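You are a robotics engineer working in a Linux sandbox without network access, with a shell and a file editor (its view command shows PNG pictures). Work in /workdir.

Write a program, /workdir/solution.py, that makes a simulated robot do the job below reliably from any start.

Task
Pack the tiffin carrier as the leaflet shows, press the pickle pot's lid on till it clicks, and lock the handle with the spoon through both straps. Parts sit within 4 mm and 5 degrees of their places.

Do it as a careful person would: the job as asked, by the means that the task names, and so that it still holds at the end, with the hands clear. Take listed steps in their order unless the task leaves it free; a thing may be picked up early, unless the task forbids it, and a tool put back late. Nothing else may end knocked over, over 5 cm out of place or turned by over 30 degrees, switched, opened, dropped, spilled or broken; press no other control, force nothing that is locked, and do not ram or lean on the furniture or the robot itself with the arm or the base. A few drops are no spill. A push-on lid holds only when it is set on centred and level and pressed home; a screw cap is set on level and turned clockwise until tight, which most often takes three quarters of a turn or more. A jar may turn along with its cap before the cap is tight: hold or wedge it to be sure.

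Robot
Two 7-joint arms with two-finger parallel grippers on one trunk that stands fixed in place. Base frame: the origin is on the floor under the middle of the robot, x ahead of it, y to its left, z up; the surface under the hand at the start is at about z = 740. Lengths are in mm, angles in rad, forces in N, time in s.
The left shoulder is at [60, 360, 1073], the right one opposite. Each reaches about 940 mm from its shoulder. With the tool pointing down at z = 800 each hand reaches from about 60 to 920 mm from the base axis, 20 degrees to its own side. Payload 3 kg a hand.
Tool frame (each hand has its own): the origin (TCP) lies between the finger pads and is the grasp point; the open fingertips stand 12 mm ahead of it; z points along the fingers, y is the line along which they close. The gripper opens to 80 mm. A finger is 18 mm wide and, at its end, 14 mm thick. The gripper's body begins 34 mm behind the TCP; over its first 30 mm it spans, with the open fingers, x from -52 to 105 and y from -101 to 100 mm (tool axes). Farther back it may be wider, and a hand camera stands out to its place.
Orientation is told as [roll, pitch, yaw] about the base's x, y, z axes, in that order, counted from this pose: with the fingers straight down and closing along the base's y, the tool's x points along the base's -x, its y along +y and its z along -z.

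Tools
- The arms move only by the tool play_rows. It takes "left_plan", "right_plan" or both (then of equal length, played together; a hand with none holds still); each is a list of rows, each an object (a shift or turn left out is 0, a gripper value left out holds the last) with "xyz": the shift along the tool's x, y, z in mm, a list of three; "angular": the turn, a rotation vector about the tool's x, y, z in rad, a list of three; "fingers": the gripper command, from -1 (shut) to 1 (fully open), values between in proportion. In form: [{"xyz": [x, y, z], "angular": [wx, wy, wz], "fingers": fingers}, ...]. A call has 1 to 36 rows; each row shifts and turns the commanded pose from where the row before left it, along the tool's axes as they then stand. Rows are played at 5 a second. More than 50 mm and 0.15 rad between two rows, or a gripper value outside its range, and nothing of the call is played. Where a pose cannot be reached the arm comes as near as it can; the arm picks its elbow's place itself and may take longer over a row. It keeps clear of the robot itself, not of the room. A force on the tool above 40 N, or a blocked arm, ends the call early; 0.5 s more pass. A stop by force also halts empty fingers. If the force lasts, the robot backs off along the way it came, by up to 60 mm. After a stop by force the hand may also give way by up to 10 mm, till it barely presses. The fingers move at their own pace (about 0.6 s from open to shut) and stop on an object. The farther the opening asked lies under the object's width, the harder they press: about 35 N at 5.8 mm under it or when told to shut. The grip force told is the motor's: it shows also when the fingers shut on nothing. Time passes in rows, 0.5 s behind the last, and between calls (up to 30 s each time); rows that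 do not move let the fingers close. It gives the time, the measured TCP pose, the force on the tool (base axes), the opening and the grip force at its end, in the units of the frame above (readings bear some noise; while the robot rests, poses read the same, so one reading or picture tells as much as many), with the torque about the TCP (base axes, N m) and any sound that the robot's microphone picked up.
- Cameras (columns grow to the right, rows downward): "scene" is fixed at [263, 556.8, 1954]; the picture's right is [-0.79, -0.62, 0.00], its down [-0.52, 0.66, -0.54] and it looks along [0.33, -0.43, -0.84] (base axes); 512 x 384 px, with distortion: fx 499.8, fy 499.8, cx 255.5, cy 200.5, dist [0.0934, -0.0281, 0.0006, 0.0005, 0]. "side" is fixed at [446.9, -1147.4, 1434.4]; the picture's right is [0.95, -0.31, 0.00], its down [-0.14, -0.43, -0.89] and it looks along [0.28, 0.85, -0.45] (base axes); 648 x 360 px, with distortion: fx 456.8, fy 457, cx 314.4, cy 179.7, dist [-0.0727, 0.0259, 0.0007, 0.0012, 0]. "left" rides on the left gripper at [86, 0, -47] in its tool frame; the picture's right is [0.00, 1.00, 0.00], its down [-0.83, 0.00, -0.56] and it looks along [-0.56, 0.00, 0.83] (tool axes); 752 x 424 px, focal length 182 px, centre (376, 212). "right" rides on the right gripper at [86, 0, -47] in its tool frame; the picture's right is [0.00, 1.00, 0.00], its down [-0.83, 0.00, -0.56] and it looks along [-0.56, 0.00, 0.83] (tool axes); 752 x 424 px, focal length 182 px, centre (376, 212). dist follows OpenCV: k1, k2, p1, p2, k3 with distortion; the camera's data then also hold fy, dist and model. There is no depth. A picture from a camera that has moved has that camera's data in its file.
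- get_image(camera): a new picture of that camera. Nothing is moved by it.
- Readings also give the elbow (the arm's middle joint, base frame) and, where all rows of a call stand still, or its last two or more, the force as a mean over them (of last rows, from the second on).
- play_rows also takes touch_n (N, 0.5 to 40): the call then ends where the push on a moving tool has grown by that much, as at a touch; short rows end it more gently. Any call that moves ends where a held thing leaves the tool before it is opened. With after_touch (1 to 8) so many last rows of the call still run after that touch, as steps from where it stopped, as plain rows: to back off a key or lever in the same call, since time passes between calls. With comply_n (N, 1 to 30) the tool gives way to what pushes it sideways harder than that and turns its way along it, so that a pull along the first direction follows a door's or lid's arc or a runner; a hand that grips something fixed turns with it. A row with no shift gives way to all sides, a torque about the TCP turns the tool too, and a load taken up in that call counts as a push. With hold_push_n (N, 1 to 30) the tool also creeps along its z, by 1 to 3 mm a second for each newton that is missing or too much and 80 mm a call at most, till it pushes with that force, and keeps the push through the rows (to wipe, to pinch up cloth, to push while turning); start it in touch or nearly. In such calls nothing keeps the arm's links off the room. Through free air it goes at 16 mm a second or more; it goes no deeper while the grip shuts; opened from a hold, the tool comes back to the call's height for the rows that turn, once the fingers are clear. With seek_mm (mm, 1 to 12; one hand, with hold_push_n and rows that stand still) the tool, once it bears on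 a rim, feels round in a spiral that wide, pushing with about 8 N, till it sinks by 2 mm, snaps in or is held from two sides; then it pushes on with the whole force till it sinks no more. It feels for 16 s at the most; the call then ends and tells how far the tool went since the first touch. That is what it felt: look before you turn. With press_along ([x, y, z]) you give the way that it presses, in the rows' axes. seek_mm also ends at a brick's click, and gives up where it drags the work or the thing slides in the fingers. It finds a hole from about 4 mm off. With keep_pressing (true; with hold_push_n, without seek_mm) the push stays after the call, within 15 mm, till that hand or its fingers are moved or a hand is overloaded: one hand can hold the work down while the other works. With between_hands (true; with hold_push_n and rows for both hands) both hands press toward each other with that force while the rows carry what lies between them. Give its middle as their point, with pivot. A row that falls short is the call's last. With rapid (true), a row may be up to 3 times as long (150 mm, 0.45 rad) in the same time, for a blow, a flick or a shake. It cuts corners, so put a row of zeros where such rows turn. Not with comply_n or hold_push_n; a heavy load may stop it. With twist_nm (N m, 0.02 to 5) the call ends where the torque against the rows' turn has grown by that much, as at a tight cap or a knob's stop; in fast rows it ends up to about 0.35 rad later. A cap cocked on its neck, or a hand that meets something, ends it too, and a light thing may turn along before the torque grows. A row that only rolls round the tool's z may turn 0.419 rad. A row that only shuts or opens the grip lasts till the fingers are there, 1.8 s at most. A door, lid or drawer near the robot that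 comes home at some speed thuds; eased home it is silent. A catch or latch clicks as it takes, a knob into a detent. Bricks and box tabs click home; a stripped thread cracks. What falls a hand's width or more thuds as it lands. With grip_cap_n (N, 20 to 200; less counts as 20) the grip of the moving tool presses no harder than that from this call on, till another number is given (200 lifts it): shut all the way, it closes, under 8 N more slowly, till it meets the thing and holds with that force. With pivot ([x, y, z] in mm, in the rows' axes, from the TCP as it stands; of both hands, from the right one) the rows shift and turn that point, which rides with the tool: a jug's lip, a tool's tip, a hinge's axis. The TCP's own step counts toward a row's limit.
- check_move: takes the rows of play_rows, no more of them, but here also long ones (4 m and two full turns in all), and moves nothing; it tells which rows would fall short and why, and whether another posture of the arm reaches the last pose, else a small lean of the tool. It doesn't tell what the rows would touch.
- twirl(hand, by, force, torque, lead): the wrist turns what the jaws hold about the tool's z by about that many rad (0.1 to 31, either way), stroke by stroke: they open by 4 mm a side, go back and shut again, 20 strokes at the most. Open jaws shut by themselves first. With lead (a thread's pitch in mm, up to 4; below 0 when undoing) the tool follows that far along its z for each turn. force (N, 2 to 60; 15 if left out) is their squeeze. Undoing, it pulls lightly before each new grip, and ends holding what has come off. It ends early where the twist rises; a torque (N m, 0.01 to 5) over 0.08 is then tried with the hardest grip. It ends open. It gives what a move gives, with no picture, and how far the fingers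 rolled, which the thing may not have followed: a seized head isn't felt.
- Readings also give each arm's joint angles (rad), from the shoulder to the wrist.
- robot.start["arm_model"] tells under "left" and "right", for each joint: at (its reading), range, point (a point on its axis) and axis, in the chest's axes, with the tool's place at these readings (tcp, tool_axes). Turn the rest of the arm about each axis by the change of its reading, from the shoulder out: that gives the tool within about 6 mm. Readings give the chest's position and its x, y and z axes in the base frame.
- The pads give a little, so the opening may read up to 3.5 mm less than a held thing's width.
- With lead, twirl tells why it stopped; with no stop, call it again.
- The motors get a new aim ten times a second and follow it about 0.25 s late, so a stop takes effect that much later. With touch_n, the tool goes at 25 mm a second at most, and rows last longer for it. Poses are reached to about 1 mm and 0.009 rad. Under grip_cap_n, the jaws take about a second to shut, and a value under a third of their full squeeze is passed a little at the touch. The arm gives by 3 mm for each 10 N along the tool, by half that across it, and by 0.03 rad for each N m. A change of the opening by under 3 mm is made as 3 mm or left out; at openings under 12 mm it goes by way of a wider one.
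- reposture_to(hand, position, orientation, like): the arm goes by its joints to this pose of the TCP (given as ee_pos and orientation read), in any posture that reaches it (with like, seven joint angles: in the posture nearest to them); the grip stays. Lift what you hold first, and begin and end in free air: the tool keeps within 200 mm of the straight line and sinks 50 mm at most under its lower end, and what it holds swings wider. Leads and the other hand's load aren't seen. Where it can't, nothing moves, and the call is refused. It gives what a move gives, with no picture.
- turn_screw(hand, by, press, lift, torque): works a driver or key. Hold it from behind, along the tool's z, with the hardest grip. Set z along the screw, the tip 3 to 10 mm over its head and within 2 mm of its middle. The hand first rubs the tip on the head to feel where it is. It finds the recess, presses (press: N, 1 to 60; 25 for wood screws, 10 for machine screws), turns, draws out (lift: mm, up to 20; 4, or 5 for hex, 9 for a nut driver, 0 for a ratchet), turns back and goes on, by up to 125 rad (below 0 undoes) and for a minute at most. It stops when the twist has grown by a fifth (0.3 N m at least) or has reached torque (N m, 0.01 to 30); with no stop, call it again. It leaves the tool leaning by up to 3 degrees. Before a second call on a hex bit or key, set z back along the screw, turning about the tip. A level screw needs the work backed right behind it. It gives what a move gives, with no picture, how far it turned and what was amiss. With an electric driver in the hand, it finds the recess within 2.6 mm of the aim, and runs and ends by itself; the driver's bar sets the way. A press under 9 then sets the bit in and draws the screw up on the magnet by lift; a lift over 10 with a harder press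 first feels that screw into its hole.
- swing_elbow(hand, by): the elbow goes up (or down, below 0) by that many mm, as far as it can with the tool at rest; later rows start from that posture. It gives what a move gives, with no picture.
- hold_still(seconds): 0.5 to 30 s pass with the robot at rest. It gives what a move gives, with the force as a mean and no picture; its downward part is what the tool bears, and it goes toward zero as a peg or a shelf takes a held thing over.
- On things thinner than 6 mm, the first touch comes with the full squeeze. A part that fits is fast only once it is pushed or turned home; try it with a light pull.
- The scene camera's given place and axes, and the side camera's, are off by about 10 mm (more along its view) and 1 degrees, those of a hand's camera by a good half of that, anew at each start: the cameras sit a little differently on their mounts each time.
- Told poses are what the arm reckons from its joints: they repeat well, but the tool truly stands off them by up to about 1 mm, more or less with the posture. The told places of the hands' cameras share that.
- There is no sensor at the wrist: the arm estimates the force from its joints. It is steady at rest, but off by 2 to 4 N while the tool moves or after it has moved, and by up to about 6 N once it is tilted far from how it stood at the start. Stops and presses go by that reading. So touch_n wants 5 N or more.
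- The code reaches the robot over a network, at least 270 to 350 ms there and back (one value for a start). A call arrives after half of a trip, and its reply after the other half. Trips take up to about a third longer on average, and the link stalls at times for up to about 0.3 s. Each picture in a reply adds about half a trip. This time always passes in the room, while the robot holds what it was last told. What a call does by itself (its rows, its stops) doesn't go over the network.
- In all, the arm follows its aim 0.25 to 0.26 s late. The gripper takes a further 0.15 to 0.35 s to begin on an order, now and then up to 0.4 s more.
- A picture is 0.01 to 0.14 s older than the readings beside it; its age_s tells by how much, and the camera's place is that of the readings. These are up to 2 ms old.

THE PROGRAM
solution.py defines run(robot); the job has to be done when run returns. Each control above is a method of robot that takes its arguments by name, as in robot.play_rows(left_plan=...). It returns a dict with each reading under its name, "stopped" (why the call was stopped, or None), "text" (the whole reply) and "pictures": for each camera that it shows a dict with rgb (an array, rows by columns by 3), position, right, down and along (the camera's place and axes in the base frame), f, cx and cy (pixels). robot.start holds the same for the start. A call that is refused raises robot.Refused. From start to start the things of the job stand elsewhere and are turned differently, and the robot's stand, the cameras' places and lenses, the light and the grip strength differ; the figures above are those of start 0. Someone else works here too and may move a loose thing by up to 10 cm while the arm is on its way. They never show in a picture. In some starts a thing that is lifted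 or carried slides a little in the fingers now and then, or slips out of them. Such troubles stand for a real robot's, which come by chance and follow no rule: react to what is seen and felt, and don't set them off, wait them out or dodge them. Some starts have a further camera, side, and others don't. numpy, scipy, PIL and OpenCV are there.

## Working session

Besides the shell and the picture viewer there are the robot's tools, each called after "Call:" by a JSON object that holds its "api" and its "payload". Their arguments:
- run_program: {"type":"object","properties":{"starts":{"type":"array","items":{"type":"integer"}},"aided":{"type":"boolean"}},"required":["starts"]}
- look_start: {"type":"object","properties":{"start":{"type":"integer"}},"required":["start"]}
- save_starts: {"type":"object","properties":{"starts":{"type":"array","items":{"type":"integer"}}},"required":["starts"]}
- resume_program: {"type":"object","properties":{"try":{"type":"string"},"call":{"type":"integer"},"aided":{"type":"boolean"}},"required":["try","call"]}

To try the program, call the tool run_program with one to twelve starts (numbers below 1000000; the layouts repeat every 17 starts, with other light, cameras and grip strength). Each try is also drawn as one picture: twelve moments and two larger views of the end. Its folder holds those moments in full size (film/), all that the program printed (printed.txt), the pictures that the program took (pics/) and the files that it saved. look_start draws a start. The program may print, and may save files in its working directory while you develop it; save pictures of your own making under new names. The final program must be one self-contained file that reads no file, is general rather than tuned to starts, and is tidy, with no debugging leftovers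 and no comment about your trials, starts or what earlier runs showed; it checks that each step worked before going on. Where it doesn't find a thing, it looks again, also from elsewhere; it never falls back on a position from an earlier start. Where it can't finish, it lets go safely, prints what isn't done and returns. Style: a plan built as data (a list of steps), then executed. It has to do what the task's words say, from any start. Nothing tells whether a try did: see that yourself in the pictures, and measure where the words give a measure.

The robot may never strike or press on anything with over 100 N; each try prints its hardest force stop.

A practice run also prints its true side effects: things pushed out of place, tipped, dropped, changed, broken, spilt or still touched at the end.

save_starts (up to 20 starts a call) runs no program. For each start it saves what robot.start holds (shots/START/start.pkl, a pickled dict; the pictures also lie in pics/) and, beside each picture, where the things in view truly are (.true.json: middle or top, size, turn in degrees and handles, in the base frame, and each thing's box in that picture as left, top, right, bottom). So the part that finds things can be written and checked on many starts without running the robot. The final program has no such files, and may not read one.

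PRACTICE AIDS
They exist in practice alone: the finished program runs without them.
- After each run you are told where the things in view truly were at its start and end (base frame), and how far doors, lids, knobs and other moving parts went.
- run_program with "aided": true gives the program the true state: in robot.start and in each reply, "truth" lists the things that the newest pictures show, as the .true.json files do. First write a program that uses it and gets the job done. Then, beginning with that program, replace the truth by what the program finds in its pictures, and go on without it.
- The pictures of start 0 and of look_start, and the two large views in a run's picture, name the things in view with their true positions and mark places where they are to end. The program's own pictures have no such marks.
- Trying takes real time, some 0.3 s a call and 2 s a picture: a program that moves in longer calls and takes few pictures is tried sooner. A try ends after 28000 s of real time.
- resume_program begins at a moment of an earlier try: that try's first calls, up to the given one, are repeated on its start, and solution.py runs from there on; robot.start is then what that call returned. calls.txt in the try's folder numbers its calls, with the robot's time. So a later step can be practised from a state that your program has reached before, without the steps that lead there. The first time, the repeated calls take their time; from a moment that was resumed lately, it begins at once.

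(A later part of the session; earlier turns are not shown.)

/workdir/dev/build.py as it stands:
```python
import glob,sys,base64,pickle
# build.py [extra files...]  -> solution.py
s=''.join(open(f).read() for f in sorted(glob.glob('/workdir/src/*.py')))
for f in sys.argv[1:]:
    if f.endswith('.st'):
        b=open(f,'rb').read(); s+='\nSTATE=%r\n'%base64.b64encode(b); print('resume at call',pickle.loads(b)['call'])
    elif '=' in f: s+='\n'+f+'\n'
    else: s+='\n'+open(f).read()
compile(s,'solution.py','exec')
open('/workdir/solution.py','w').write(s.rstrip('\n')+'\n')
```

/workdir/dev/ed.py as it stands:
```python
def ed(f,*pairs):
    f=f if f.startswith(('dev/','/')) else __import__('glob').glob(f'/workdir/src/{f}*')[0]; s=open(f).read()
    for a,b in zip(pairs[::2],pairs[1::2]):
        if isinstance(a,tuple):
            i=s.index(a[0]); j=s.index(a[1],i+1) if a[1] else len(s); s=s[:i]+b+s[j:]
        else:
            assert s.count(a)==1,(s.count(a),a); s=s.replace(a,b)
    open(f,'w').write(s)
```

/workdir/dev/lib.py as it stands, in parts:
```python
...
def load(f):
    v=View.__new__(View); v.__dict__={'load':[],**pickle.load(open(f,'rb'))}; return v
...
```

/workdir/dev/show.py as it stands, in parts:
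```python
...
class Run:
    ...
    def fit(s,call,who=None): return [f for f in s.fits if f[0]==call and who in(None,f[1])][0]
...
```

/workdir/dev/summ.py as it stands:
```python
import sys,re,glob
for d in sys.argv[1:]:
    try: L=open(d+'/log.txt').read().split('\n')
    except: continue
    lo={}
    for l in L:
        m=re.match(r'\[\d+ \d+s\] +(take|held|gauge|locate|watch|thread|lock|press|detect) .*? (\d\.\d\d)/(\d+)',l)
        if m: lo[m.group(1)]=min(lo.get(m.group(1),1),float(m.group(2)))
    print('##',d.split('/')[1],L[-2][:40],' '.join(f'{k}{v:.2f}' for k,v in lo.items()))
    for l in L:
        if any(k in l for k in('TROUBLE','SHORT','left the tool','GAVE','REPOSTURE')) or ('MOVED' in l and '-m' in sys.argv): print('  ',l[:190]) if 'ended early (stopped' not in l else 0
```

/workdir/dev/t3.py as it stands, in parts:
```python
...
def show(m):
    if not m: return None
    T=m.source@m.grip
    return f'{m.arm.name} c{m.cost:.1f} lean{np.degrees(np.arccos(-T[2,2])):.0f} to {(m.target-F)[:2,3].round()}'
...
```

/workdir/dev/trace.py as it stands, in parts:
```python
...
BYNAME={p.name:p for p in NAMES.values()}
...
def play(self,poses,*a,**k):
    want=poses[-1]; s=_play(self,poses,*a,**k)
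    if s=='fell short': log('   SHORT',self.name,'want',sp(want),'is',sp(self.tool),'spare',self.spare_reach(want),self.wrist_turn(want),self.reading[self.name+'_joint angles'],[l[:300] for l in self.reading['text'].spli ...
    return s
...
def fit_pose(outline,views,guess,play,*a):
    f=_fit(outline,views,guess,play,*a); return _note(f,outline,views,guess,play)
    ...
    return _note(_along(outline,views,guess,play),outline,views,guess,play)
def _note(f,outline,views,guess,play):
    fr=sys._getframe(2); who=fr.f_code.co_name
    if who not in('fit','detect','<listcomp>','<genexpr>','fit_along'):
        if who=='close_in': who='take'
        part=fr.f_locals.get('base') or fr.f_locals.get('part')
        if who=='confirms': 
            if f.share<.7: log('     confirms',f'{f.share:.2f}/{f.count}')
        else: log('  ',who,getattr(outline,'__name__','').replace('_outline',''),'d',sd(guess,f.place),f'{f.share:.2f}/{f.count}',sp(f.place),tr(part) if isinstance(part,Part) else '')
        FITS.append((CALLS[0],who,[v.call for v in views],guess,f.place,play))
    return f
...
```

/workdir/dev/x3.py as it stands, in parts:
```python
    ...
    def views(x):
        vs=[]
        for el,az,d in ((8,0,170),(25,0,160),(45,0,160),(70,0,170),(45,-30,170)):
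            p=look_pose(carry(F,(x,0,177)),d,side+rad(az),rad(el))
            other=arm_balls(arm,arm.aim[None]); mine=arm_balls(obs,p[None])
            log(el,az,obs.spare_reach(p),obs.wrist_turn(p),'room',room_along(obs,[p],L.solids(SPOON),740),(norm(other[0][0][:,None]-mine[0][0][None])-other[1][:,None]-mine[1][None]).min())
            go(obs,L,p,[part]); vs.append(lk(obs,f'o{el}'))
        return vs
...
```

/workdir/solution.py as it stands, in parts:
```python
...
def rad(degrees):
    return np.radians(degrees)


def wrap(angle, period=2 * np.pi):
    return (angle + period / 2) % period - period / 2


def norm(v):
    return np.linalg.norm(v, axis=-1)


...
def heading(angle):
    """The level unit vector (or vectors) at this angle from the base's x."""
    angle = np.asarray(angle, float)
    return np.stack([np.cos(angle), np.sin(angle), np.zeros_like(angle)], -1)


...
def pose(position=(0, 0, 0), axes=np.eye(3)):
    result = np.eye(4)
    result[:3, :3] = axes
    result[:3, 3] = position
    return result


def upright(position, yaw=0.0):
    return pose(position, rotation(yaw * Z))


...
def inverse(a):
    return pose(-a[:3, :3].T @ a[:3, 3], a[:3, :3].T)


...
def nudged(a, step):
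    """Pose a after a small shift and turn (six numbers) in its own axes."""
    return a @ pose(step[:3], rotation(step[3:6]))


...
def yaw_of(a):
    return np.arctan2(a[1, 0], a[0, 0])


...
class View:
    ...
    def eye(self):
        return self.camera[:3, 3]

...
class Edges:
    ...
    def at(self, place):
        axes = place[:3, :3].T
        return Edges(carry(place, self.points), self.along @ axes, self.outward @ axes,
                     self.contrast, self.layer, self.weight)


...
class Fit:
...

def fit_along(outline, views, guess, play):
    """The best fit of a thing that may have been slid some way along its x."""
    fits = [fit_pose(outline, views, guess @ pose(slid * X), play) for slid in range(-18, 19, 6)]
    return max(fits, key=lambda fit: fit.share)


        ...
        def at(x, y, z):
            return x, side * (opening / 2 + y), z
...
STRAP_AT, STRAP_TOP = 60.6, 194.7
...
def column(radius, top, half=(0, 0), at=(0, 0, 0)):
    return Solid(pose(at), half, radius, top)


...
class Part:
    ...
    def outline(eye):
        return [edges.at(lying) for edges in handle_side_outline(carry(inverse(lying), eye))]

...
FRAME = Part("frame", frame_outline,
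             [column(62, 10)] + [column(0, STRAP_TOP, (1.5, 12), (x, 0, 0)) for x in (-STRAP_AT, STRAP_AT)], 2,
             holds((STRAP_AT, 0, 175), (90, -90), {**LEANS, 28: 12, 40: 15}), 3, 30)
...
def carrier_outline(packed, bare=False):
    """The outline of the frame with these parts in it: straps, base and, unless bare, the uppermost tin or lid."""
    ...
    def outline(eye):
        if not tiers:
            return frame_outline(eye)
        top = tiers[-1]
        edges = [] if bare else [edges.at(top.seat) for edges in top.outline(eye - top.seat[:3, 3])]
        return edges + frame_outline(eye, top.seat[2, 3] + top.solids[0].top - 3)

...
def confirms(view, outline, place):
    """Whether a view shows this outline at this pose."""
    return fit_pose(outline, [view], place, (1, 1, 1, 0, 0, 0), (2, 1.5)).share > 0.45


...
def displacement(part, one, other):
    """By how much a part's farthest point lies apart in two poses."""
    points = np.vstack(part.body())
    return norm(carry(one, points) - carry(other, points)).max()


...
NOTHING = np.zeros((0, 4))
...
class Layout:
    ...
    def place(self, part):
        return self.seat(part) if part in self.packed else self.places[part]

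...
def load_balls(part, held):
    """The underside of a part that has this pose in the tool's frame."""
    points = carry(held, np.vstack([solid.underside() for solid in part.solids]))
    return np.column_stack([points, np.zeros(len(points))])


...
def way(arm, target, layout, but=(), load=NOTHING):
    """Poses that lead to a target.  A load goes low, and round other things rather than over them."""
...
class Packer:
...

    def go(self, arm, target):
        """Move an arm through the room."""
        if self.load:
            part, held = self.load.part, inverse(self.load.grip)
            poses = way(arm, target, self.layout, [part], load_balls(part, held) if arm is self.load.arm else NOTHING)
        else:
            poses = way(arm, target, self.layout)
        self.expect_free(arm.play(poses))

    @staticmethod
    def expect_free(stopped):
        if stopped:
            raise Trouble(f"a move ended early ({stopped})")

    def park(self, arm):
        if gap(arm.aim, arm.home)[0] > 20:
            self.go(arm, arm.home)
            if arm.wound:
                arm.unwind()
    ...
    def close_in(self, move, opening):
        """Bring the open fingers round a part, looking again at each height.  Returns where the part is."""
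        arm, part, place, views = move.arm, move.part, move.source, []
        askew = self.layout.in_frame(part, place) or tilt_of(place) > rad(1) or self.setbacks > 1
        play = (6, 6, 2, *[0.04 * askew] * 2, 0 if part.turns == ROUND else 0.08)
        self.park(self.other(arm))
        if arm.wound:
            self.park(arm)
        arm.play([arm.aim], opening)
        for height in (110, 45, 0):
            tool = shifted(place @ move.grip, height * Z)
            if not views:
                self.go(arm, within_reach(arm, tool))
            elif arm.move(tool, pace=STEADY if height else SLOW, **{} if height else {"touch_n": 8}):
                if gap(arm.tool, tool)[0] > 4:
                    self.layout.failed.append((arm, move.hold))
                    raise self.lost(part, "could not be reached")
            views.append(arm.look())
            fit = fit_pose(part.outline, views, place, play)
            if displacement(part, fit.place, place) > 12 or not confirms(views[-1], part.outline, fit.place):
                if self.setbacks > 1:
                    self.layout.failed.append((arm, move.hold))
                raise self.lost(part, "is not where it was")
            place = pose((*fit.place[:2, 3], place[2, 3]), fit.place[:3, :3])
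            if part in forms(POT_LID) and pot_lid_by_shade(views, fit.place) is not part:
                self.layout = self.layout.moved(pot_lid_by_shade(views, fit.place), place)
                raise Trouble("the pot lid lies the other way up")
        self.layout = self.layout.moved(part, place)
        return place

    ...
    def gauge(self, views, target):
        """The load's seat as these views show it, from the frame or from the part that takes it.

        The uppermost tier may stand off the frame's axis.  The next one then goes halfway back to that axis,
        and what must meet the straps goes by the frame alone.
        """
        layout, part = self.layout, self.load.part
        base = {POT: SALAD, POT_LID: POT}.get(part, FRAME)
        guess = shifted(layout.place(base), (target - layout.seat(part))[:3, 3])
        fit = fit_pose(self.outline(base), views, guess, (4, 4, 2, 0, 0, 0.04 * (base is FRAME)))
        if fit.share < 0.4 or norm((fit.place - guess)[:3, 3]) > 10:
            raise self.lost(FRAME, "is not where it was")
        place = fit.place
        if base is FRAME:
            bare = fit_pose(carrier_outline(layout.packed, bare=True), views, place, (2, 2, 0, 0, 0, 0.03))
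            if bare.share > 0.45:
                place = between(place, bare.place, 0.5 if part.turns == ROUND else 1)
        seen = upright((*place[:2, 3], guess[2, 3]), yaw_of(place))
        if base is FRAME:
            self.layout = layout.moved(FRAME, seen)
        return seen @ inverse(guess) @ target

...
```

View /workdir/view/a.png

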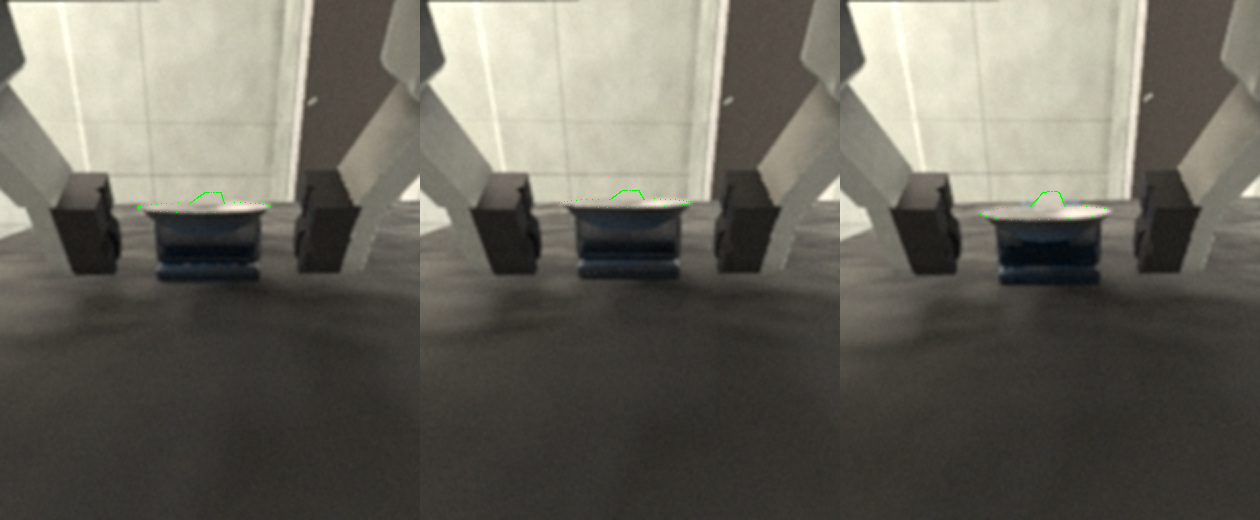

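```bash
cd /workdir && python3 - <<'E'
exec(open('dev/ed.py').read())
ed('20','''def fit_along(outline, views, guess, play):
    """The best fit of a thing that may have been slid some way along its x."""
    fits = [fit_pose(outline, views, guess @ pose(slid * X), play) for slid in range(-18, 19, 6)]
    return max(fits, key=lambda fit: fit.share)
''','''def best_fit(outline, views, guess, play, shifts):
    """The best of the fits that begin at these shifts from a guess."""
    return max((fit_pose(outline, views, guess @ pose(shift), play) for shift in shifts), key=lambda fit: fit.share)


def fit_along(outline, views, guess, play):
    """The fit of a thing that may have been slid some way along its x."""
    return best_fit(outline, views, guess, play, np.arange(-18, 19, 6)[:, None] * X)


def fit_around(outline, views, guess, play):
    """The fit of a thing that may stand a little off to any side, where one of its edges passes for the next."""
    return best_fit(outline, views, guess, play, [0 * X, *3 * heading(rad(np.arange(0, 360, 60)))])
''')
ed('60','''        fit = fit_pose(self.outline(base), views, guess, (4, 4, 2, 0, 0, 0.04 * (base is FRAME)))''',
'''        fit = fit_around(self.outline(base), views, guess, (4, 4, 2, 0, 0, 0.04 * (base is FRAME)))''',
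'''            if displacement(part, fit.place, place) > 12 or not confirms(views[-1], part.outline, fit.place):
''','''            edge_on = views[-1].eye[2] < place[2, 3] + 16
            if displacement(part, fit.place, place) > 12 or not (edge_on or confirms(views[-1], part.outline, fit.place)):
''',
('''    def go(self, arm, target):''','''    @staticmethod
    def expect_free'''),'''    def go(self, arm, target):
        """Move an arm through the room.  A frame that has gone astray may stand anywhere near its last place."""
        layout = self.layout
        if FRAME in self.astray:
            layout = replace(layout, fixtures=layout.fixtures + [column(165, STRAP_TOP).at(layout.places[FRAME])])
        if self.load:
            part, held = self.load.part, inverse(self.load.grip)
            poses = way(arm, target, layout, [part], load_balls(part, held) if arm is self.load.arm else NOTHING)
        else:
            poses = way(arm, target, layout)
        self.expect_free(arm.play(poses))

''')
ed('60','''            edge_on = views[-1].eye[2] < place[2, 3] + 16
            if displacement(part, fit.place, place) > 12 or not (edge_on or confirms(views[-1], part.outline, fit.place)):
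''','''            edge_on = views[-1].eye[2] < place[2, 3] + 16       # such a view cannot confirm a flat part
            still_there = edge_on or confirms(views[-1], part.outline, fit.place)
            if displacement(part, fit.place, place) > 12 or not still_there:
''')
for f in('dev/trace.py','dev/trace_quiet.py'):
    ed(f,'''def _note(f,outline''','''_around=fit_around
def fit_around(outline,views,guess,play):
    return _note(_around(outline,views,guess,play),outline,views,guess,play)
def _note(f,outline''',"'fit_along'):","'fit_along','best_fit'):")
E
python3 dev/build.py && awk 'length>120' solution.py | wc -l
cat > dev/ev_gauge3.py <<'E'
exec(open('/workdir/dev/show.py').read())
np.set_printoptions(precision=2,suppress=True,linewidth=200)
C=pickle.load(open('/tmp/gauge.pk','rb')); rng=np.random.default_rng(0); res={}
for c in C[::2]:
    packed=[BYNAME[n] for n in c['packed']]; top=BYNAME[c['top']]; V=c['views']; o=carrier_outline(packed)
    guess=nudged(upright((*c['place'][:2,3],740),yaw_of(c['place'])),np.r_[rng.normal(0,2,2),0,0,0,rng.normal(0,.02)])
    for n in(1,3):
        for name,F in(('one',fit_pose),('around',fit_around)):
            t=time.process_time(); f=F(o,V[:n],guess,(4,4,2,0,0,.04)); t=time.process_time()-t
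            b=fit_pose(carrier_outline(packed,True),V[:n],f.place,(2,2,0,0,0,.03))
            tin=fit_pose(top.outline,V,c['place']@top.seat,(2,2,0,0,0,0),(2,1.5,1.5))
            e=norm((b.place-tin.place)[:2,3]-(c['frame']-c['tin']))
            res.setdefault((n,name),[]).append((f.share,e,abs(np.degrees(wrap(yaw_of(b.place)-rad(c['yaw']),np.pi))),t))
    for v in V: v.layers={}
for k,v in res.items():
    v=np.array(v); print(k,'share min',np.sort(v[:,0])[:4],'err mean',v[:,1].mean().round(2),np.sort(v[:,1])[-3:],'yaw',np.sort(v[:,2])[-3:],'t',v[:,3].mean().round(2))
E
python3 dev/ev_gauge3.py
```

```text
0
(1, 'one') share min [0.   0.39 0.42 0.53] err mean 0.79 [2.07 2.78 2.9 ] yaw [1.86 2.56 2.8 ] t 0.03
(1, 'around') share min [0.   0.55 0.56 0.6 ] err mean 0.73 [2.07 2.12 2.78] yaw [1.54 1.69 2.8 ] t 0.12
(3, 'one') share min [0.34 0.34 0.42 0.49] err mean 0.63 [1.35 1.37 1.43] yaw [1.24 2.55 7.53] t 0.05
(3, 'around') share min [0.55 0.57 0.62 0.63] err mean 0.63 [1.31 1.34 1.36] yaw [0.96 1.04 1.2 ] t 0.31
```

```bash
cd /workdir && python3 - <<'E'
exec(open('/workdir/dev/show.py').read())
C=pickle.load(open('/tmp/gauge.pk','rb')); out=[]
for c in C:
    packed=[BYNAME[n] for n in c['packed']]; o=carrier_outline(packed)
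    f=fit_pose(o,c['views'][:1],c['place'],(4,4,2,0,0,.04)); out.append((round(f.share,2),f.count,c['run'],c['call'],c['part']))
    for v in c['views']: v.layers={}
for o in sorted(out)[:5]: print(o)
E
grep -h "gauge" runs/0[345]*/log.txt | grep -o " 0\.[0-9][0-9]/[0-9]*" | sort | head -12 | tr '\n' ' '
```

```text
(0.0, 0, '054_start6', 106, 'curry tin')
(0.54, 130, '059_start400006', 371, 'handle')
(0.55, 135, '059_start400006', 382, 'handle')
(0.58, 143, '037_start64', 301, 'tiffin lid')
(0.59, 142, '047_start96', 268, 'tiffin lid')
 0.10/16  0.13/34  0.18/41  0.47/121  0.53/102  0.53/218  0.53/78  0.54/132  0.54/187  0.54/246  0.54/317  0.55/135 
```

```bash
cd /workdir && cp solution.py dev/clean_060.py && python3 dev/build.py dev/trace_quiet.py
```

```text
(no output)
```

Call:
{"api": "run_program", "payload": {"starts": [400006,400012,400013,400014,400015,400016,400017,400018,400019,400020,400021,400023], "aided": true}}

```text
start 400006: the program ran to its end; ended at 762 s after 457 calls; force stops 0; side effects: none; picture: runs/060_start400006/film.png
truly, at the start (base frame, mm): tiffin frame middle [764.0, -53.0, 837.0], turned -90.0 degrees; chicken rice tin middle [609.0, 244.0, 766.0], turned -124.0 degrees; curry tin middle [813.0, -251.0, 766.0], turned -47.0 degrees; salad tin middle [826.0, 257.0, 766.0], turned 142.0 degrees; pickle pot middle [557.0, 31.0, 754.0], turned -70.0 degrees; tiffin lid middle [607.0, -173.0, 754.0], turned -103.0 degrees; tiffin handle middle [653.0, -474.0, 765.0], turned 177.0 degrees; tiffin spoon middle [635.0, 37.0, 759.0], turned -99.0 degrees; pickle pot lid middle [759.0, 123.0, 746.0], turned 161.0 degrees; spoon rest middle [635.0, 37.0, 749.0], turned -99.0 degrees
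truly, at the end (base frame, mm): tiffin frame middle [775.0, -6.0, 837.0], turned -109.0 degrees; chicken rice tin middle [775.0, -6.0, 770.0], turned 147.0 degrees; curry tin middle [774.0, -5.0, 816.0], turned 15.0 degrees; salad tin middle [774.0, -5.0, 862.0], turned 62.0 degrees; pickle pot middle [775.0, -5.0, 860.0], turned -69.0 degrees; tiffin lid middle [774.0, -5.0, 896.0], turned -71.0 degrees; tiffin handle middle [775.0, -7.0, 935.0], turned -110.0 degrees; tiffin spoon middle [770.0, -18.0, 915.0], turned -109.0 degrees; pickle pot lid middle [775.0, -5.0, 872.0], turned -39.0 degrees
Trying to set the rice tin in the frame: the frame is not where it was.
done

start 400012: the program ran to its end; ended at 630 s after 410 calls; force stops 0; side effects: none; picture: runs/060_start400012/film.png
truly, at the start (base frame, mm): tiffin frame middle [802.0, -85.0, 837.0], turned -75.0 degrees; chicken rice tin middle [676.0, 281.0, 766.0], turned -172.0 degrees; curry tin middle [804.0, -370.0, 766.0], turned -65.0 degrees; salad tin middle [737.0, 71.0, 766.0], turned 177.0 degrees; pickle pot middle [791.0, 230.0, 754.0], turned 23.0 degrees; tiffin lid middle [627.0, -173.0, 754.0], turned -108.0 degrees; tiffin handle middle [619.0, -311.0, 765.0], turned 11.0 degrees; tiffin spoon middle [596.0, 22.0, 759.0], turned -101.0 degrees; pickle pot lid middle [630.0, 420.0, 746.0], turned -74.0 degrees; spoon rest middle [596.0, 22.0, 749.0], turned -101.0 degrees
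truly, at the end (base frame, mm): tiffin frame middle [755.0, -87.0, 837.0], turned -89.0 degrees; chicken rice tin middle [755.0, -86.0, 770.0], turned 100.0 degrees; curry tin middle [756.0, -87.0, 816.0], turned 28.0 degrees; salad tin middle [758.0, -88.0, 862.0], turned 177.0 degrees; pickle pot middle [756.0, -87.0, 860.0], turned 19.0 degrees; tiffin lid middle [756.0, -87.0, 896.0], turned -87.0 degrees; tiffin handle middle [756.0, -87.0, 935.0], turned 91.0 degrees; tiffin spoon middle [756.0, -99.0, 915.0], turned -88.0 degrees; pickle pot lid middle [756.0, -87.0, 872.0], turned -138.0 degrees
done

start 400013: the program ran to its end; ended at 662 s after 433 calls; force stops 0; side effects: none; picture: runs/060_start400013/film.png
truly, at the start (base frame, mm): tiffin frame middle [751.0, 225.0, 837.0], turned -89.0 degrees; chicken rice tin middle [653.0, 412.0, 766.0], turned -87.0 degrees; curry tin middle [839.0, 6.0, 766.0], turned -26.0 degrees; salad tin middle [808.0, 396.0, 766.0], turned 25.0 degrees; pickle pot middle [665.0, 519.0, 754.0], turned -1.0 degrees; tiffin lid middle [614.0, -17.0, 754.0], turned -80.0 degrees; tiffin handle middle [760.0, -194.0, 765.0], turned 125.0 degrees; tiffin spoon middle [609.0, 189.0, 759.0], turned -106.0 degrees; pickle pot lid middle [750.0, 573.0, 746.0], turned -47.0 degrees; spoon rest middle [609.0, 189.0, 749.0], turned -106.0 degrees
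truly, at the end (base frame, mm): tiffin frame middle [728.0, 218.0, 837.0], turned -111.0 degrees; chicken rice tin middle [728.0, 218.0, 770.0], turned -35.0 degrees; curry tin middle [729.0, 217.0, 816.0], turned -168.0 degrees; salad tin middle [728.0, 218.0, 862.0], turned -66.0 degrees; pickle pot middle [729.0, 217.0, 860.0], turned 18.0 degrees; tiffin lid middle [729.0, 217.0, 896.0], turned -18.0 degrees; tiffin handle middle [728.0, 218.0, 935.0], turned -110.0 degrees; tiffin spoon middle [722.0, 207.0, 915.0], turned -111.0 degrees; pickle pot lid middle [729.0, 217.0, 872.0], turned -37.0 degrees
Trying to slip the handle over both straps: the handle has slid in the fingers.
done

start 400014: the program ran to its end; ended at 724 s after 473 calls; force stops 0; side effects: none; picture: runs/060_start400014/film.png
truly, at the start (base frame, mm): tiffin frame middle [772.0, 64.0, 837.0], turned -90.0 degrees; chicken rice tin middle [642.0, 296.0, 766.0], turned 104.0 degrees; curry tin middle [791.0, -136.0, 766.0], turned -91.0 degrees; salad tin middle [848.0, 329.0, 766.0], turned -77.0 degrees; pickle pot middle [846.0, 468.0, 754.0], turned -64.0 degrees; tiffin lid middle [627.0, -119.0, 754.0], turned -166.0 degrees; tiffin handle middle [659.0, -332.0, 765.0], turned -72.0 degrees; tiffin spoon middle [585.0, 98.0, 759.0], turned -76.0 degrees; pickle pot lid middle [743.0, 465.0, 746.0], turned 8.0 degrees; spoon rest middle [585.0, 98.0, 749.0], turned -76.0 degrees
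truly, at the end (base frame, mm): tiffin frame middle [676.0, 124.0, 837.0], turned -110.0 degrees; chicken rice tin middle [676.0, 124.0, 770.0], turned 7.0 degrees; curry tin middle [675.0, 124.0, 816.0], turned -42.0 degrees; salad tin middle [675.0, 124.0, 862.0], turned 162.0 degrees; pickle pot middle [675.0, 125.0, 860.0], turned -153.0 degrees; tiffin lid middle [676.0, 124.0, 896.0], turned 163.0 degrees; tiffin handle middle [676.0, 124.0, 935.0], turned 70.0 degrees; tiffin spoon middle [672.0, 112.0, 915.0], turned -110.0 degrees; pickle pot lid middle [675.0, 125.0, 872.0], turned -73.0 degrees
Trying to set the rice tin in the frame: a move ended early (stopped in row 4 (left hand): the held thing left the tool; the commanded pose is now the measured one).
done

start 400015: the program ran to its end; ended at 582 s after 379 calls; force stops 0; side effects: none; picture: runs/060_start400015/film.png
truly, at the start (base frame, mm): tiffin frame middle [775.0, -163.0, 837.0], turned -8.0 degrees; chicken rice tin middle [652.0, 23.0, 766.0], turned -63.0 degrees; curry tin middle [843.0, -380.0, 766.0], turned 13.0 degrees; salad tin middle [825.0, 30.0, 766.0], turned 60.0 degrees; pickle pot middle [604.0, 157.0, 754.0], turned -136.0 degrees; tiffin lid middle [670.0, -385.0, 754.0], turned -12.0 degrees; tiffin handle middle [648.0, -578.0, 765.0], turned 160.0 degrees; tiffin spoon middle [655.0, -192.0, 759.0], turned -87.0 degrees; pickle pot lid middle [685.0, 263.0, 746.0], turned 37.0 degrees; spoon rest middle [655.0, -192.0, 749.0], turned -87.0 degrees
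truly, at the end (base frame, mm): tiffin frame middle [736.0, -91.0, 837.0], turned -91.0 degrees; chicken rice tin middle [736.0, -91.0, 770.0], turned -14.0 degrees; curry tin middle [736.0, -91.0, 816.0], turned 72.0 degrees; salad tin middle [736.0, -90.0, 862.0], turned 50.0 degrees; pickle pot middle [736.0, -90.0, 860.0], turned -127.0 degrees; tiffin lid middle [737.0, -90.0, 896.0], turned 38.0 degrees; tiffin handle middle [737.0, -91.0, 935.0], turned -91.0 degrees; tiffin spoon middle [736.0, -103.0, 915.0], turned -91.0 degrees; pickle pot lid middle [736.0, -90.0, 872.0], turned -14.0 degrees
done

start 400016: the program ran to its end; ended at 612 s after 385 calls; force stops 0; side effects: none; picture: runs/060_start400016/film.png
truly, at the start (base frame, mm): tiffin frame middle [813.0, 85.0, 837.0], turned -96.0 degrees; chicken rice tin middle [581.0, 283.0, 766.0], turned -84.0 degrees; curry tin middle [831.0, -162.0, 766.0], turned -132.0 degrees; salad tin middle [840.0, 252.0, 766.0], turned -111.0 degrees; pickle pot middle [691.0, 276.0, 754.0], turned 40.0 degrees; tiffin lid middle [636.0, -197.0, 754.0], turned -78.0 degrees; tiffin handle middle [656.0, -354.0, 765.0], turned -78.0 degrees; tiffin spoon middle [627.0, 18.0, 759.0], turned -116.0 degrees; pickle pot lid middle [734.0, 414.0, 746.0], turned 4.0 degrees; spoon rest middle [627.0, 18.0, 749.0], turned -116.0 degrees
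truly, at the end (base frame, mm): tiffin frame middle [724.0, -19.0, 837.0], turned -110.0 degrees; chicken rice tin middle [724.0, -20.0, 770.0], turned 177.0 degrees; curry tin middle [724.0, -19.0, 816.0], turned -173.0 degrees; salad tin middle [723.0, -19.0, 862.0], turned -177.0 degrees; pickle pot middle [724.0, -20.0, 860.0], turned -20.0 degrees; tiffin lid middle [724.0, -19.0, 896.0], turned -73.0 degrees; tiffin handle middle [723.0, -20.0, 935.0], turned 70.0 degrees; tiffin spoon middle [719.0, -31.0, 915.0], turned -110.0 degrees; pickle pot lid middle [724.0, -20.0, 872.0], turned -59.0 degrees
done

start 400017: the program ran to its end; ended at 616 s after 381 calls; force stops 0; side effects: none; picture: runs/060_start400017/film.png
truly, at the start (base frame, mm): tiffin frame middle [730.0, 1.0, 837.0], turned -57.0 degrees; chicken rice tin middle [658.0, 214.0, 766.0], turned -37.0 degrees; curry tin middle [790.0, -207.0, 766.0], turned 178.0 degrees; salad tin middle [919.0, 189.0, 766.0], turned -147.0 degrees; pickle pot middle [846.0, 370.0, 754.0], turned 6.0 degrees; tiffin lid middle [653.0, -184.0, 754.0], turned 3.0 degrees; tiffin handle middle [639.0, -367.0, 765.0], turned 53.0 degrees; tiffin spoon middle [584.0, -2.0, 759.0], turned -79.0 degrees; pickle pot lid middle [709.0, 347.0, 746.0], turned 91.0 degrees; spoon rest middle [584.0, -2.0, 749.0], turned -79.0 degrees
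truly, at the end (base frame, mm): tiffin frame middle [707.0, 25.0, 837.0], turned -110.0 degrees; chicken rice tin middle [707.0, 25.0, 770.0], turned -127.0 degrees; curry tin middle [708.0, 26.0, 816.0], turned -133.0 degrees; salad tin middle [706.0, 26.0, 862.0], turned -95.0 degrees; pickle pot middle [707.0, 26.0, 860.0], turned -63.0 degrees; tiffin lid middle [707.0, 26.0, 896.0], turned 13.0 degrees; tiffin handle middle [707.0, 24.0, 935.0], turned 70.0 degrees; tiffin spoon middle [703.0, 13.0, 915.0], turned -110.0 degrees; pickle pot lid middle [707.0, 26.0, 872.0], turned 22.0 degrees
done

start 400018: the program ran to its end; ended at 811 s after 483 calls; force stops 0; side effects: none; picture: runs/060_start400018/film.png
truly, at the start (base frame, mm): tiffin frame middle [809.0, 120.0, 837.0], turned -46.0 degrees; chicken rice tin middle [626.0, 280.0, 766.0], turned 94.0 degrees; curry tin middle [907.0, -106.0, 766.0], turned -104.0 degrees; salad tin middle [952.0, 286.0, 766.0], turned -91.0 degrees; pickle pot middle [776.0, 446.0, 754.0], turned 22.0 degrees; tiffin lid middle [670.0, -316.0, 754.0], turned 147.0 degrees; tiffin handle middle [815.0, -334.0, 765.0], turned -65.0 degrees; tiffin spoon middle [669.0, -93.0, 759.0], turned -93.0 degrees; pickle pot lid middle [679.0, 439.0, 746.0], turned -140.0 degrees; spoon rest middle [669.0, -93.0, 749.0], turned -93.0 degrees
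truly, at the end (base frame, mm): tiffin frame middle [668.0, 74.0, 837.0], turned -110.0 degrees; chicken rice tin middle [668.0, 73.0, 770.0], turned -6.0 degrees; curry tin middle [669.0, 73.0, 816.0], turned 161.0 degrees; salad tin middle [669.0, 74.0, 862.0], turned 12.0 degrees; pickle pot middle [669.0, 74.0, 860.0], turned -58.0 degrees; tiffin lid middle [668.0, 75.0, 896.0], turned 180.0 degrees; tiffin handle middle [667.0, 74.0, 935.0], turned 70.0 degrees; tiffin spoon middle [664.0, 63.0, 915.0], turned -110.0 degrees
Trying to stand the frame where both hands reach it: the frame is not where it was set down.
Trying to set the rice tin in the frame: the rice tin is not where it was.
done

start 400019: the program ran to its end; ended at 634 s after 401 calls; force stops 0; side effects: none; picture: runs/060_start400019/film.png
truly, at the start (base frame, mm): tiffin frame middle [749.0, 50.0, 837.0], turned 66.0 degrees; chicken rice tin middle [634.0, 248.0, 766.0], turned 124.0 degrees; curry tin middle [797.0, -173.0, 766.0], turned 77.0 degrees; salad tin middle [829.0, 277.0, 766.0], turned -107.0 degrees; pickle pot middle [602.0, 460.0, 754.0], turned 25.0 degrees; tiffin lid middle [629.0, -179.0, 754.0], turned -63.0 degrees; tiffin handle middle [728.0, -387.0, 765.0], turned 34.0 degrees; tiffin spoon middle [586.0, 28.0, 759.0], turned -119.0 degrees; pickle pot lid middle [801.0, 435.0, 746.0], turned 59.0 degrees; spoon rest middle [586.0, 28.0, 749.0], turned -119.0 degrees
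truly, at the end (base frame, mm): tiffin frame middle [749.0, 50.0, 837.0], turned 66.0 degrees; chicken rice tin middle [750.0, 50.0, 770.0], turned 36.0 degrees; curry tin middle [750.0, 50.0, 816.0], turned 113.0 degrees; salad tin middle [750.0, 50.0, 862.0], turned -177.0 degrees; pickle pot middle [751.0, 50.0, 860.0], turned -59.0 degrees; tiffin lid middle [750.0, 49.0, 896.0], turned 123.0 degrees; tiffin handle middle [749.0, 50.0, 935.0], turned 66.0 degrees; tiffin spoon middle [744.0, 38.0, 915.0], turned -114.0 degrees; pickle pot lid middle [751.0, 50.0, 872.0], turned -32.0 degrees
Trying to lay the pot's lid on the pot: a move ended early (stopped in row 14 (left hand): the held thing left the tool; the commanded pose is now the measured one).
Trying to lay the tiffin lid on the salad tin: the tiffin lid is not where it was.
done

start 400020: the program ran to its end; ended at 646 s after 430 calls; force stops 0; side effects: none; picture: runs/060_start400020/film.png
truly, at the start (base frame, mm): tiffin frame middle [756.0, 14.0, 837.0], turned 147.0 degrees; chicken rice tin middle [676.0, 271.0, 766.0], turned 82.0 degrees; curry tin middle [807.0, -190.0, 766.0], turned 98.0 degrees; salad tin middle [838.0, 246.0, 766.0], turned -13.0 degrees; pickle pot middle [695.0, 158.0, 754.0], turned -98.0 degrees; tiffin lid middle [639.0, -206.0, 754.0], turned 158.0 degrees; tiffin handle middle [679.0, -446.0, 765.0], turned 130.0 degrees; tiffin spoon middle [599.0, 66.0, 759.0], turned -70.0 degrees; pickle pot lid middle [819.0, 363.0, 746.0], turned 119.0 degrees; spoon rest middle [599.0, 66.0, 749.0], turned -70.0 degrees
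truly, at the end (base frame, mm): tiffin frame middle [782.0, 74.0, 837.0], turned 90.0 degrees; chicken rice tin middle [782.0, 75.0, 770.0], turned 3.0 degrees; curry tin middle [782.0, 75.0, 816.0], turned 169.0 degrees; salad tin middle [782.0, 75.0, 862.0], turned -44.0 degrees; pickle pot middle [783.0, 75.0, 860.0], turned -138.0 degrees; tiffin lid middle [782.0, 74.0, 896.0], turned -121.0 degrees; tiffin handle middle [782.0, 73.0, 935.0], turned -89.0 degrees; tiffin spoon middle [782.0, 62.0, 915.0], turned -89.0 degrees; pickle pot lid middle [783.0, 75.0, 872.0], turned 69.0 degrees
Trying to set the curry tin on the rice tin: a move ended early (stopped in row 7 (right hand): the held thing left the tool; the commanded pose is now the measured one).
Trying to lock the handle with the spoon through both straps: a move ended early (stopped in row 5 (right hand): the held thing left the tool; the commanded pose is now the measured one).
done

start 400021: the program ran to its end; ended at 694 s after 438 calls; force stops 0; side effects: none; picture: runs/060_start400021/film.png
truly, at the start (base frame, mm): tiffin frame middle [819.0, 104.0, 837.0], turned 45.0 degrees; chicken rice tin middle [639.0, 364.0, 766.0], turned 105.0 degrees; curry tin middle [750.0, -137.0, 766.0], turned 176.0 degrees; salad tin middle [806.0, 282.0, 766.0], turned -103.0 degrees; pickle pot middle [741.0, 516.0, 754.0], turned -30.0 degrees; tiffin lid middle [595.0, -100.0, 754.0], turned 118.0 degrees; tiffin handle middle [812.0, -325.0, 765.0], turned 60.0 degrees; tiffin spoon middle [559.0, 169.0, 759.0], turned -85.0 degrees; pickle pot lid middle [676.0, 205.0, 746.0], turned -98.0 degrees; spoon rest middle [559.0, 169.0, 749.0], turned -85.0 degrees
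truly, at the end (base frame, mm): tiffin frame middle [739.0, 91.0, 837.0], turned 74.0 degrees; chicken rice tin middle [739.0, 91.0, 770.0], turned 9.0 degrees; curry tin middle [741.0, 91.0, 816.0], turned -119.0 degrees; salad tin middle [741.0, 91.0, 862.0], turned -159.0 degrees; pickle pot middle [741.0, 91.0, 860.0], turned -106.0 degrees; tiffin lid middle [741.0, 91.0, 896.0], turned 91.0 degrees; tiffin handle middle [738.0, 91.0, 935.0], turned 74.0 degrees; tiffin spoon middle [736.0, 79.0, 915.0], turned -107.0 degrees; pickle pot lid middle [741.0, 91.0, 872.0], turned -134.0 degrees
truly, parts that move: socket switch turns from -7 (shut) to 7 (open) degrees: -7 at the start, -7 to -7 on the way, -7 at the end
Trying to slip the handle over both straps: the handle does not go in.
done

start 400023: the program ran to its end; ended at 606 s after 399 calls; force stops 0; side effects: none; picture: runs/060_start400023/film.png
truly, at the start (base frame, mm): tiffin frame middle [764.0, -53.0, 837.0], turned -90.0 degrees; chicken rice tin middle [609.0, 244.0, 766.0], turned -124.0 degrees; curry tin middle [813.0, -251.0, 766.0], turned -47.0 degrees; salad tin middle [826.0, 257.0, 766.0], turned 142.0 degrees; pickle pot middle [557.0, 31.0, 754.0], turned -70.0 degrees; tiffin lid middle [607.0, -173.0, 754.0], turned -103.0 degrees; tiffin handle middle [652.0, -474.0, 765.0], turned 177.0 degrees; tiffin spoon middle [635.0, 37.0, 759.0], turned -99.0 degrees; pickle pot lid middle [759.0, 123.0, 746.0], turned 161.0 degrees; spoon rest middle [635.0, 37.0, 749.0], turned -99.0 degrees
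truly, at the end (base frame, mm): tiffin frame middle [776.0, -6.0, 837.0], turned -109.0 degrees; chicken rice tin middle [776.0, -6.0, 770.0], turned 150.0 degrees; curry tin middle [776.0, -7.0, 816.0], turned 14.0 degrees; salad tin middle [777.0, -8.0, 862.0], turned 62.0 degrees; pickle pot middle [777.0, -8.0, 860.0], turned -62.0 degrees; tiffin lid middle [776.0, -7.0, 896.0], turned -72.0 degrees; tiffin handle middle [777.0, -7.0, 935.0], turned -110.0 degrees; tiffin spoon middle [773.0, -18.0, 915.0], turned -110.0 degrees; pickle pot lid middle [777.0, -8.0, 872.0], turned 122.0 degrees
done
```

```bash
cd /workdir && cp dev/clean_060.py solution.py; python3 dev/summ.py runs/060_start* | grep -v SHORT | cut -c1-190; echo; grep -v "SHORT\| detect\|   take " runs/060_start400012/log.txt | cut -c1-170 | sed -n '/===== 4/,/===== 5/p'; grep MOVED runs/060_start400012/log.txt
```

```text
## 060_start400006 [457 762s] DONE detect0.62 take0.72 held0.46 locate0.55 gauge0.15 press0.65 watch0.69
   [63 135s] TROUBLE the frame is not where it was
## 060_start400012 [410 630s] DONE detect0.74 take0.85 held0.54 locate0.57 gauge0.55 press0.53 watch0.65
## 060_start400013 [433 662s] DONE detect0.74 take0.80 held0.42 locate0.74 gauge0.70 press0.85 watch0.67
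   [297 470s] TROUBLE the handle has slid in the fingers
## 060_start400014 [473 724s] DONE detect0.82 take0.80 held0.54 locate0.56 gauge0.65 press0.60 watch0.63
   [60 130s]    STOP stopped in row 4 (left hand): the held thing left the tool; the comman [632.0, 240.5, 804.4] [420.4, -449.4, 1077.5]
## 060_start400015 [379 582s] DONE detect0.71 take0.81 held0.60 locate0.66 gauge0.65 press0.77 watch0.64
## 060_start400016 [385 612s] DONE detect0.77 take0.88 held0.59 locate0.63 gauge0.73 press0.77 watch0.67
## 060_start400017 [381 615s] DONE detect0.75 take0.80 held0.57 locate0.62 gauge0.69 press0.86 watch0.67
## 060_start400018 [483 810s] DONE detect0.79 take0.51 held0.56 locate0.34 gauge0.76 press0.78 watch0.71
   [64 137s] TROUBLE the frame is not where it was set down
   [78 188s] TROUBLE the rice tin is not where it was
   [344 607s]    REPOSTURE left [-2.431, 0.852, 2.321, 2.557, -0.604, 1.299, 0.279] [-0.103, -0.562, -0.129, 2.59, -0.079, 1.112, -0.173] [420.1, 449.9, 1080.1] [0.002, 0.002, 0.004]
## 060_start400019 [401 634s] DONE detect0.83 take0.53 held0.48 gauge0.71 locate0.49 press0.84 watch0.74
   [189 326s]    STOP stopped in row 14 (left hand): the held thing left the tool; the comma [748.9, 195.7, 858.9] [422.8, -450.4, 1080.8]
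   [262 426s] TROUBLE the tiffin lid is not where it was
## 060_start400020 [430 646s] DONE detect0.60 take0.84 held0.53 locate0.65 gauge0.42 press0.79 watch0.66
   [101 189s]    STOP stopped in row 7 (right hand): the held thing left the tool; the comma [420.6, 450.4, 1080.8] [775.2, -67.3, 866.4]
   [355 538s]    STOP stopped in row 5 (right hand): the held thing left the tool; the comma [420.2, 449.0, 1080.5] [647.3, -114.7, 775.8]
## 060_start400021 [438 694s] DONE detect0.68 take0.84 held0.49 locate0.54 gauge0.52 press0.79 watch0.53
   [337 543s] TROUBLE the handle does not go in
## 060_start400023 [399 606s] DONE detect0.74 take0.78 held0.54 locate0.59 gauge0.49 press0.66 watch0.64
   [380 576s]    REPOSTURE left [-2.447, 0.829, 2.334, 2.559, -0.585, 1.279, 0.267] [-0.026, -0.569, -0.201, 2.592, -0.119, 1.114, -0.145] [420.0, 449.4, 1079.9] [-0.001, 0.0, -0.002]

[127 231s] ===== 4 set the salad tin on the curry tin
[127 231s] TAKE salad tin right lean -0.0 cost 0.2 to [754.7 -86.4 836. ] y91.6 t0.0
[138 244s]    held [0.  0.5 0.8] [ 0.  -0.4  0. ] 0.89/112 disp1.3 o3.9 at [736.3  72.2 754. ] y90.0 t0.2 TRUE [736, 71, 780] z753 y177 t0
[140 249s]    held [-0.3  0.2 -0.9] [0.2 0.2 0. ] 0.74/91 disp1.2 o3.6 at [824.7 -85.3 946.7] y91.2 t0.1 TRUE [825, -86, 970] z944 y176 t0
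[140 249s]    gauge outline d [-0.3 -0.5  1. ] [ 0.   0.  -0.2] 0.91/255 [755.2 -86.7 741. ] y91.4 t0.0 TRUE [755, -87, 837] z740 y-89 t0
[140 249s]    gauge outline d [0.  0.1 0. ] [0. 0. 0.] 1.00/141 [755.2 -86.7 741. ] y91.4 t0.0 TRUE [755, -87, 837] z740 y-89 t0
[142 252s]    held [-0.  0. -0.] [ 0.  0. -0.] 0.74/91 disp0.0 o3.6 at [755.9 -86.5 947. ] y91.2 t0.3 TRUE [756, -87, 972] z945 y177 t0
[142 252s]    gauge outline d [0.1 0.2 0.5] [ 0.  0. -0.] 0.86/409 [755.  -86.6 740.5] y91.4 t0.0 TRUE [755, -87, 837] z740 y-89 t0
[142 252s]    gauge outline d [0. 0. 0.] [0. 0. 0.] 0.95/236 [755.  -86.5 740.5] y91.4 t0.0 TRUE [755, -87, 837] z740 y-89 t0
[144 254s]    held [ 0.  0. -0.] [ 0.  0. -0.] 0.76/94 disp0.1 o3.6 at [754.8 -85.8 941.2] y91.8 t0.3 TRUE [755, -86, 966] z939 y177 t0
[144 254s]    gauge outline d [-0.   0.   0.4] [0. 0. 0.] 0.85/571 [755.  -86.6 740.4] y91.4 t0.0 TRUE [755, -87, 837] z740 y-89 t0
[144 254s]    gauge outline d [0. 0. 0.] [0.  0.  0.1] 0.95/343 [754.9 -86.5 740.4] y91.5 t0.0 TRUE [755, -87, 837] z740 y-89 t0
[146 257s]    held [-0.   0.1 -0. ] [ 0.  0. -0.] 0.74/91 disp0.1 o3.6 at [754.8 -87.1 928.9] y91.2 t0.2 TRUE [755, -87, 953] z927 y176 t0
[148 260s]    held [-0.   0.1 -0. ] [ 0.1  0.  -0. ] 0.77/95 disp0.1 o3.6 at [755.  -86.5 912.1] y91.3 t0.3 TRUE [756, -87, 937] z910 y177 t0
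[150 262s]    held [-0.   0.1 -0.1] [0.1 0.  0. ] 0.79/97 disp0.1 o3.6 at [754.9 -86.  894.5] y91.8 t0.2 TRUE [756, -86, 919] z893 y177 t0
[152 265s]    held [-0.   0.1 -0.1] [0.1 0.  0. ] 0.76/93 disp0.2 o3.6 at [755.  -87.2 875.1] y91.3 t0.3 TRUE [755, -87, 900] z874 y177 t0
[154 269s]    held [ 0.1  0.  -0.1] [ 0.1 -0.  -0. ] 0.66/81 disp0.2 o3.6 at [755.3 -86.7 845.2] y91.3 t0.2 TRUE [756, -87, 870] z843 y177 t0
[155 273s]    STOP stopped in row 12 (right hand): the force on the tool changed by as mu [418.8, 449.6, 1081.2] [700.1, -88.7, 885.8]
[159 277s]    locate tin d [-0.   0.1  1.3] [-0. -0. -0.] 0.76/85 [754.8 -86.6 837.3] y91.4 t0.0 TRUE [755, -87, 862] z836 y177 t0
[163 280s]    locate tin d [-0.1  0.3  1.3] [-0.1  0.1 -0. ] 0.81/307 [754.7 -86.6 837.3] y91.4 t0.1 TRUE [755, -87, 862] z836 y177 t0
[163 280s] ===== 5 set the pickle pot in the salad tin
[217 366s]    MOVED salad tin [756.0, -87.0, 862.0] [758.0, -89.0, 862.0] yaw 177.0 177.0 tilt 0
```

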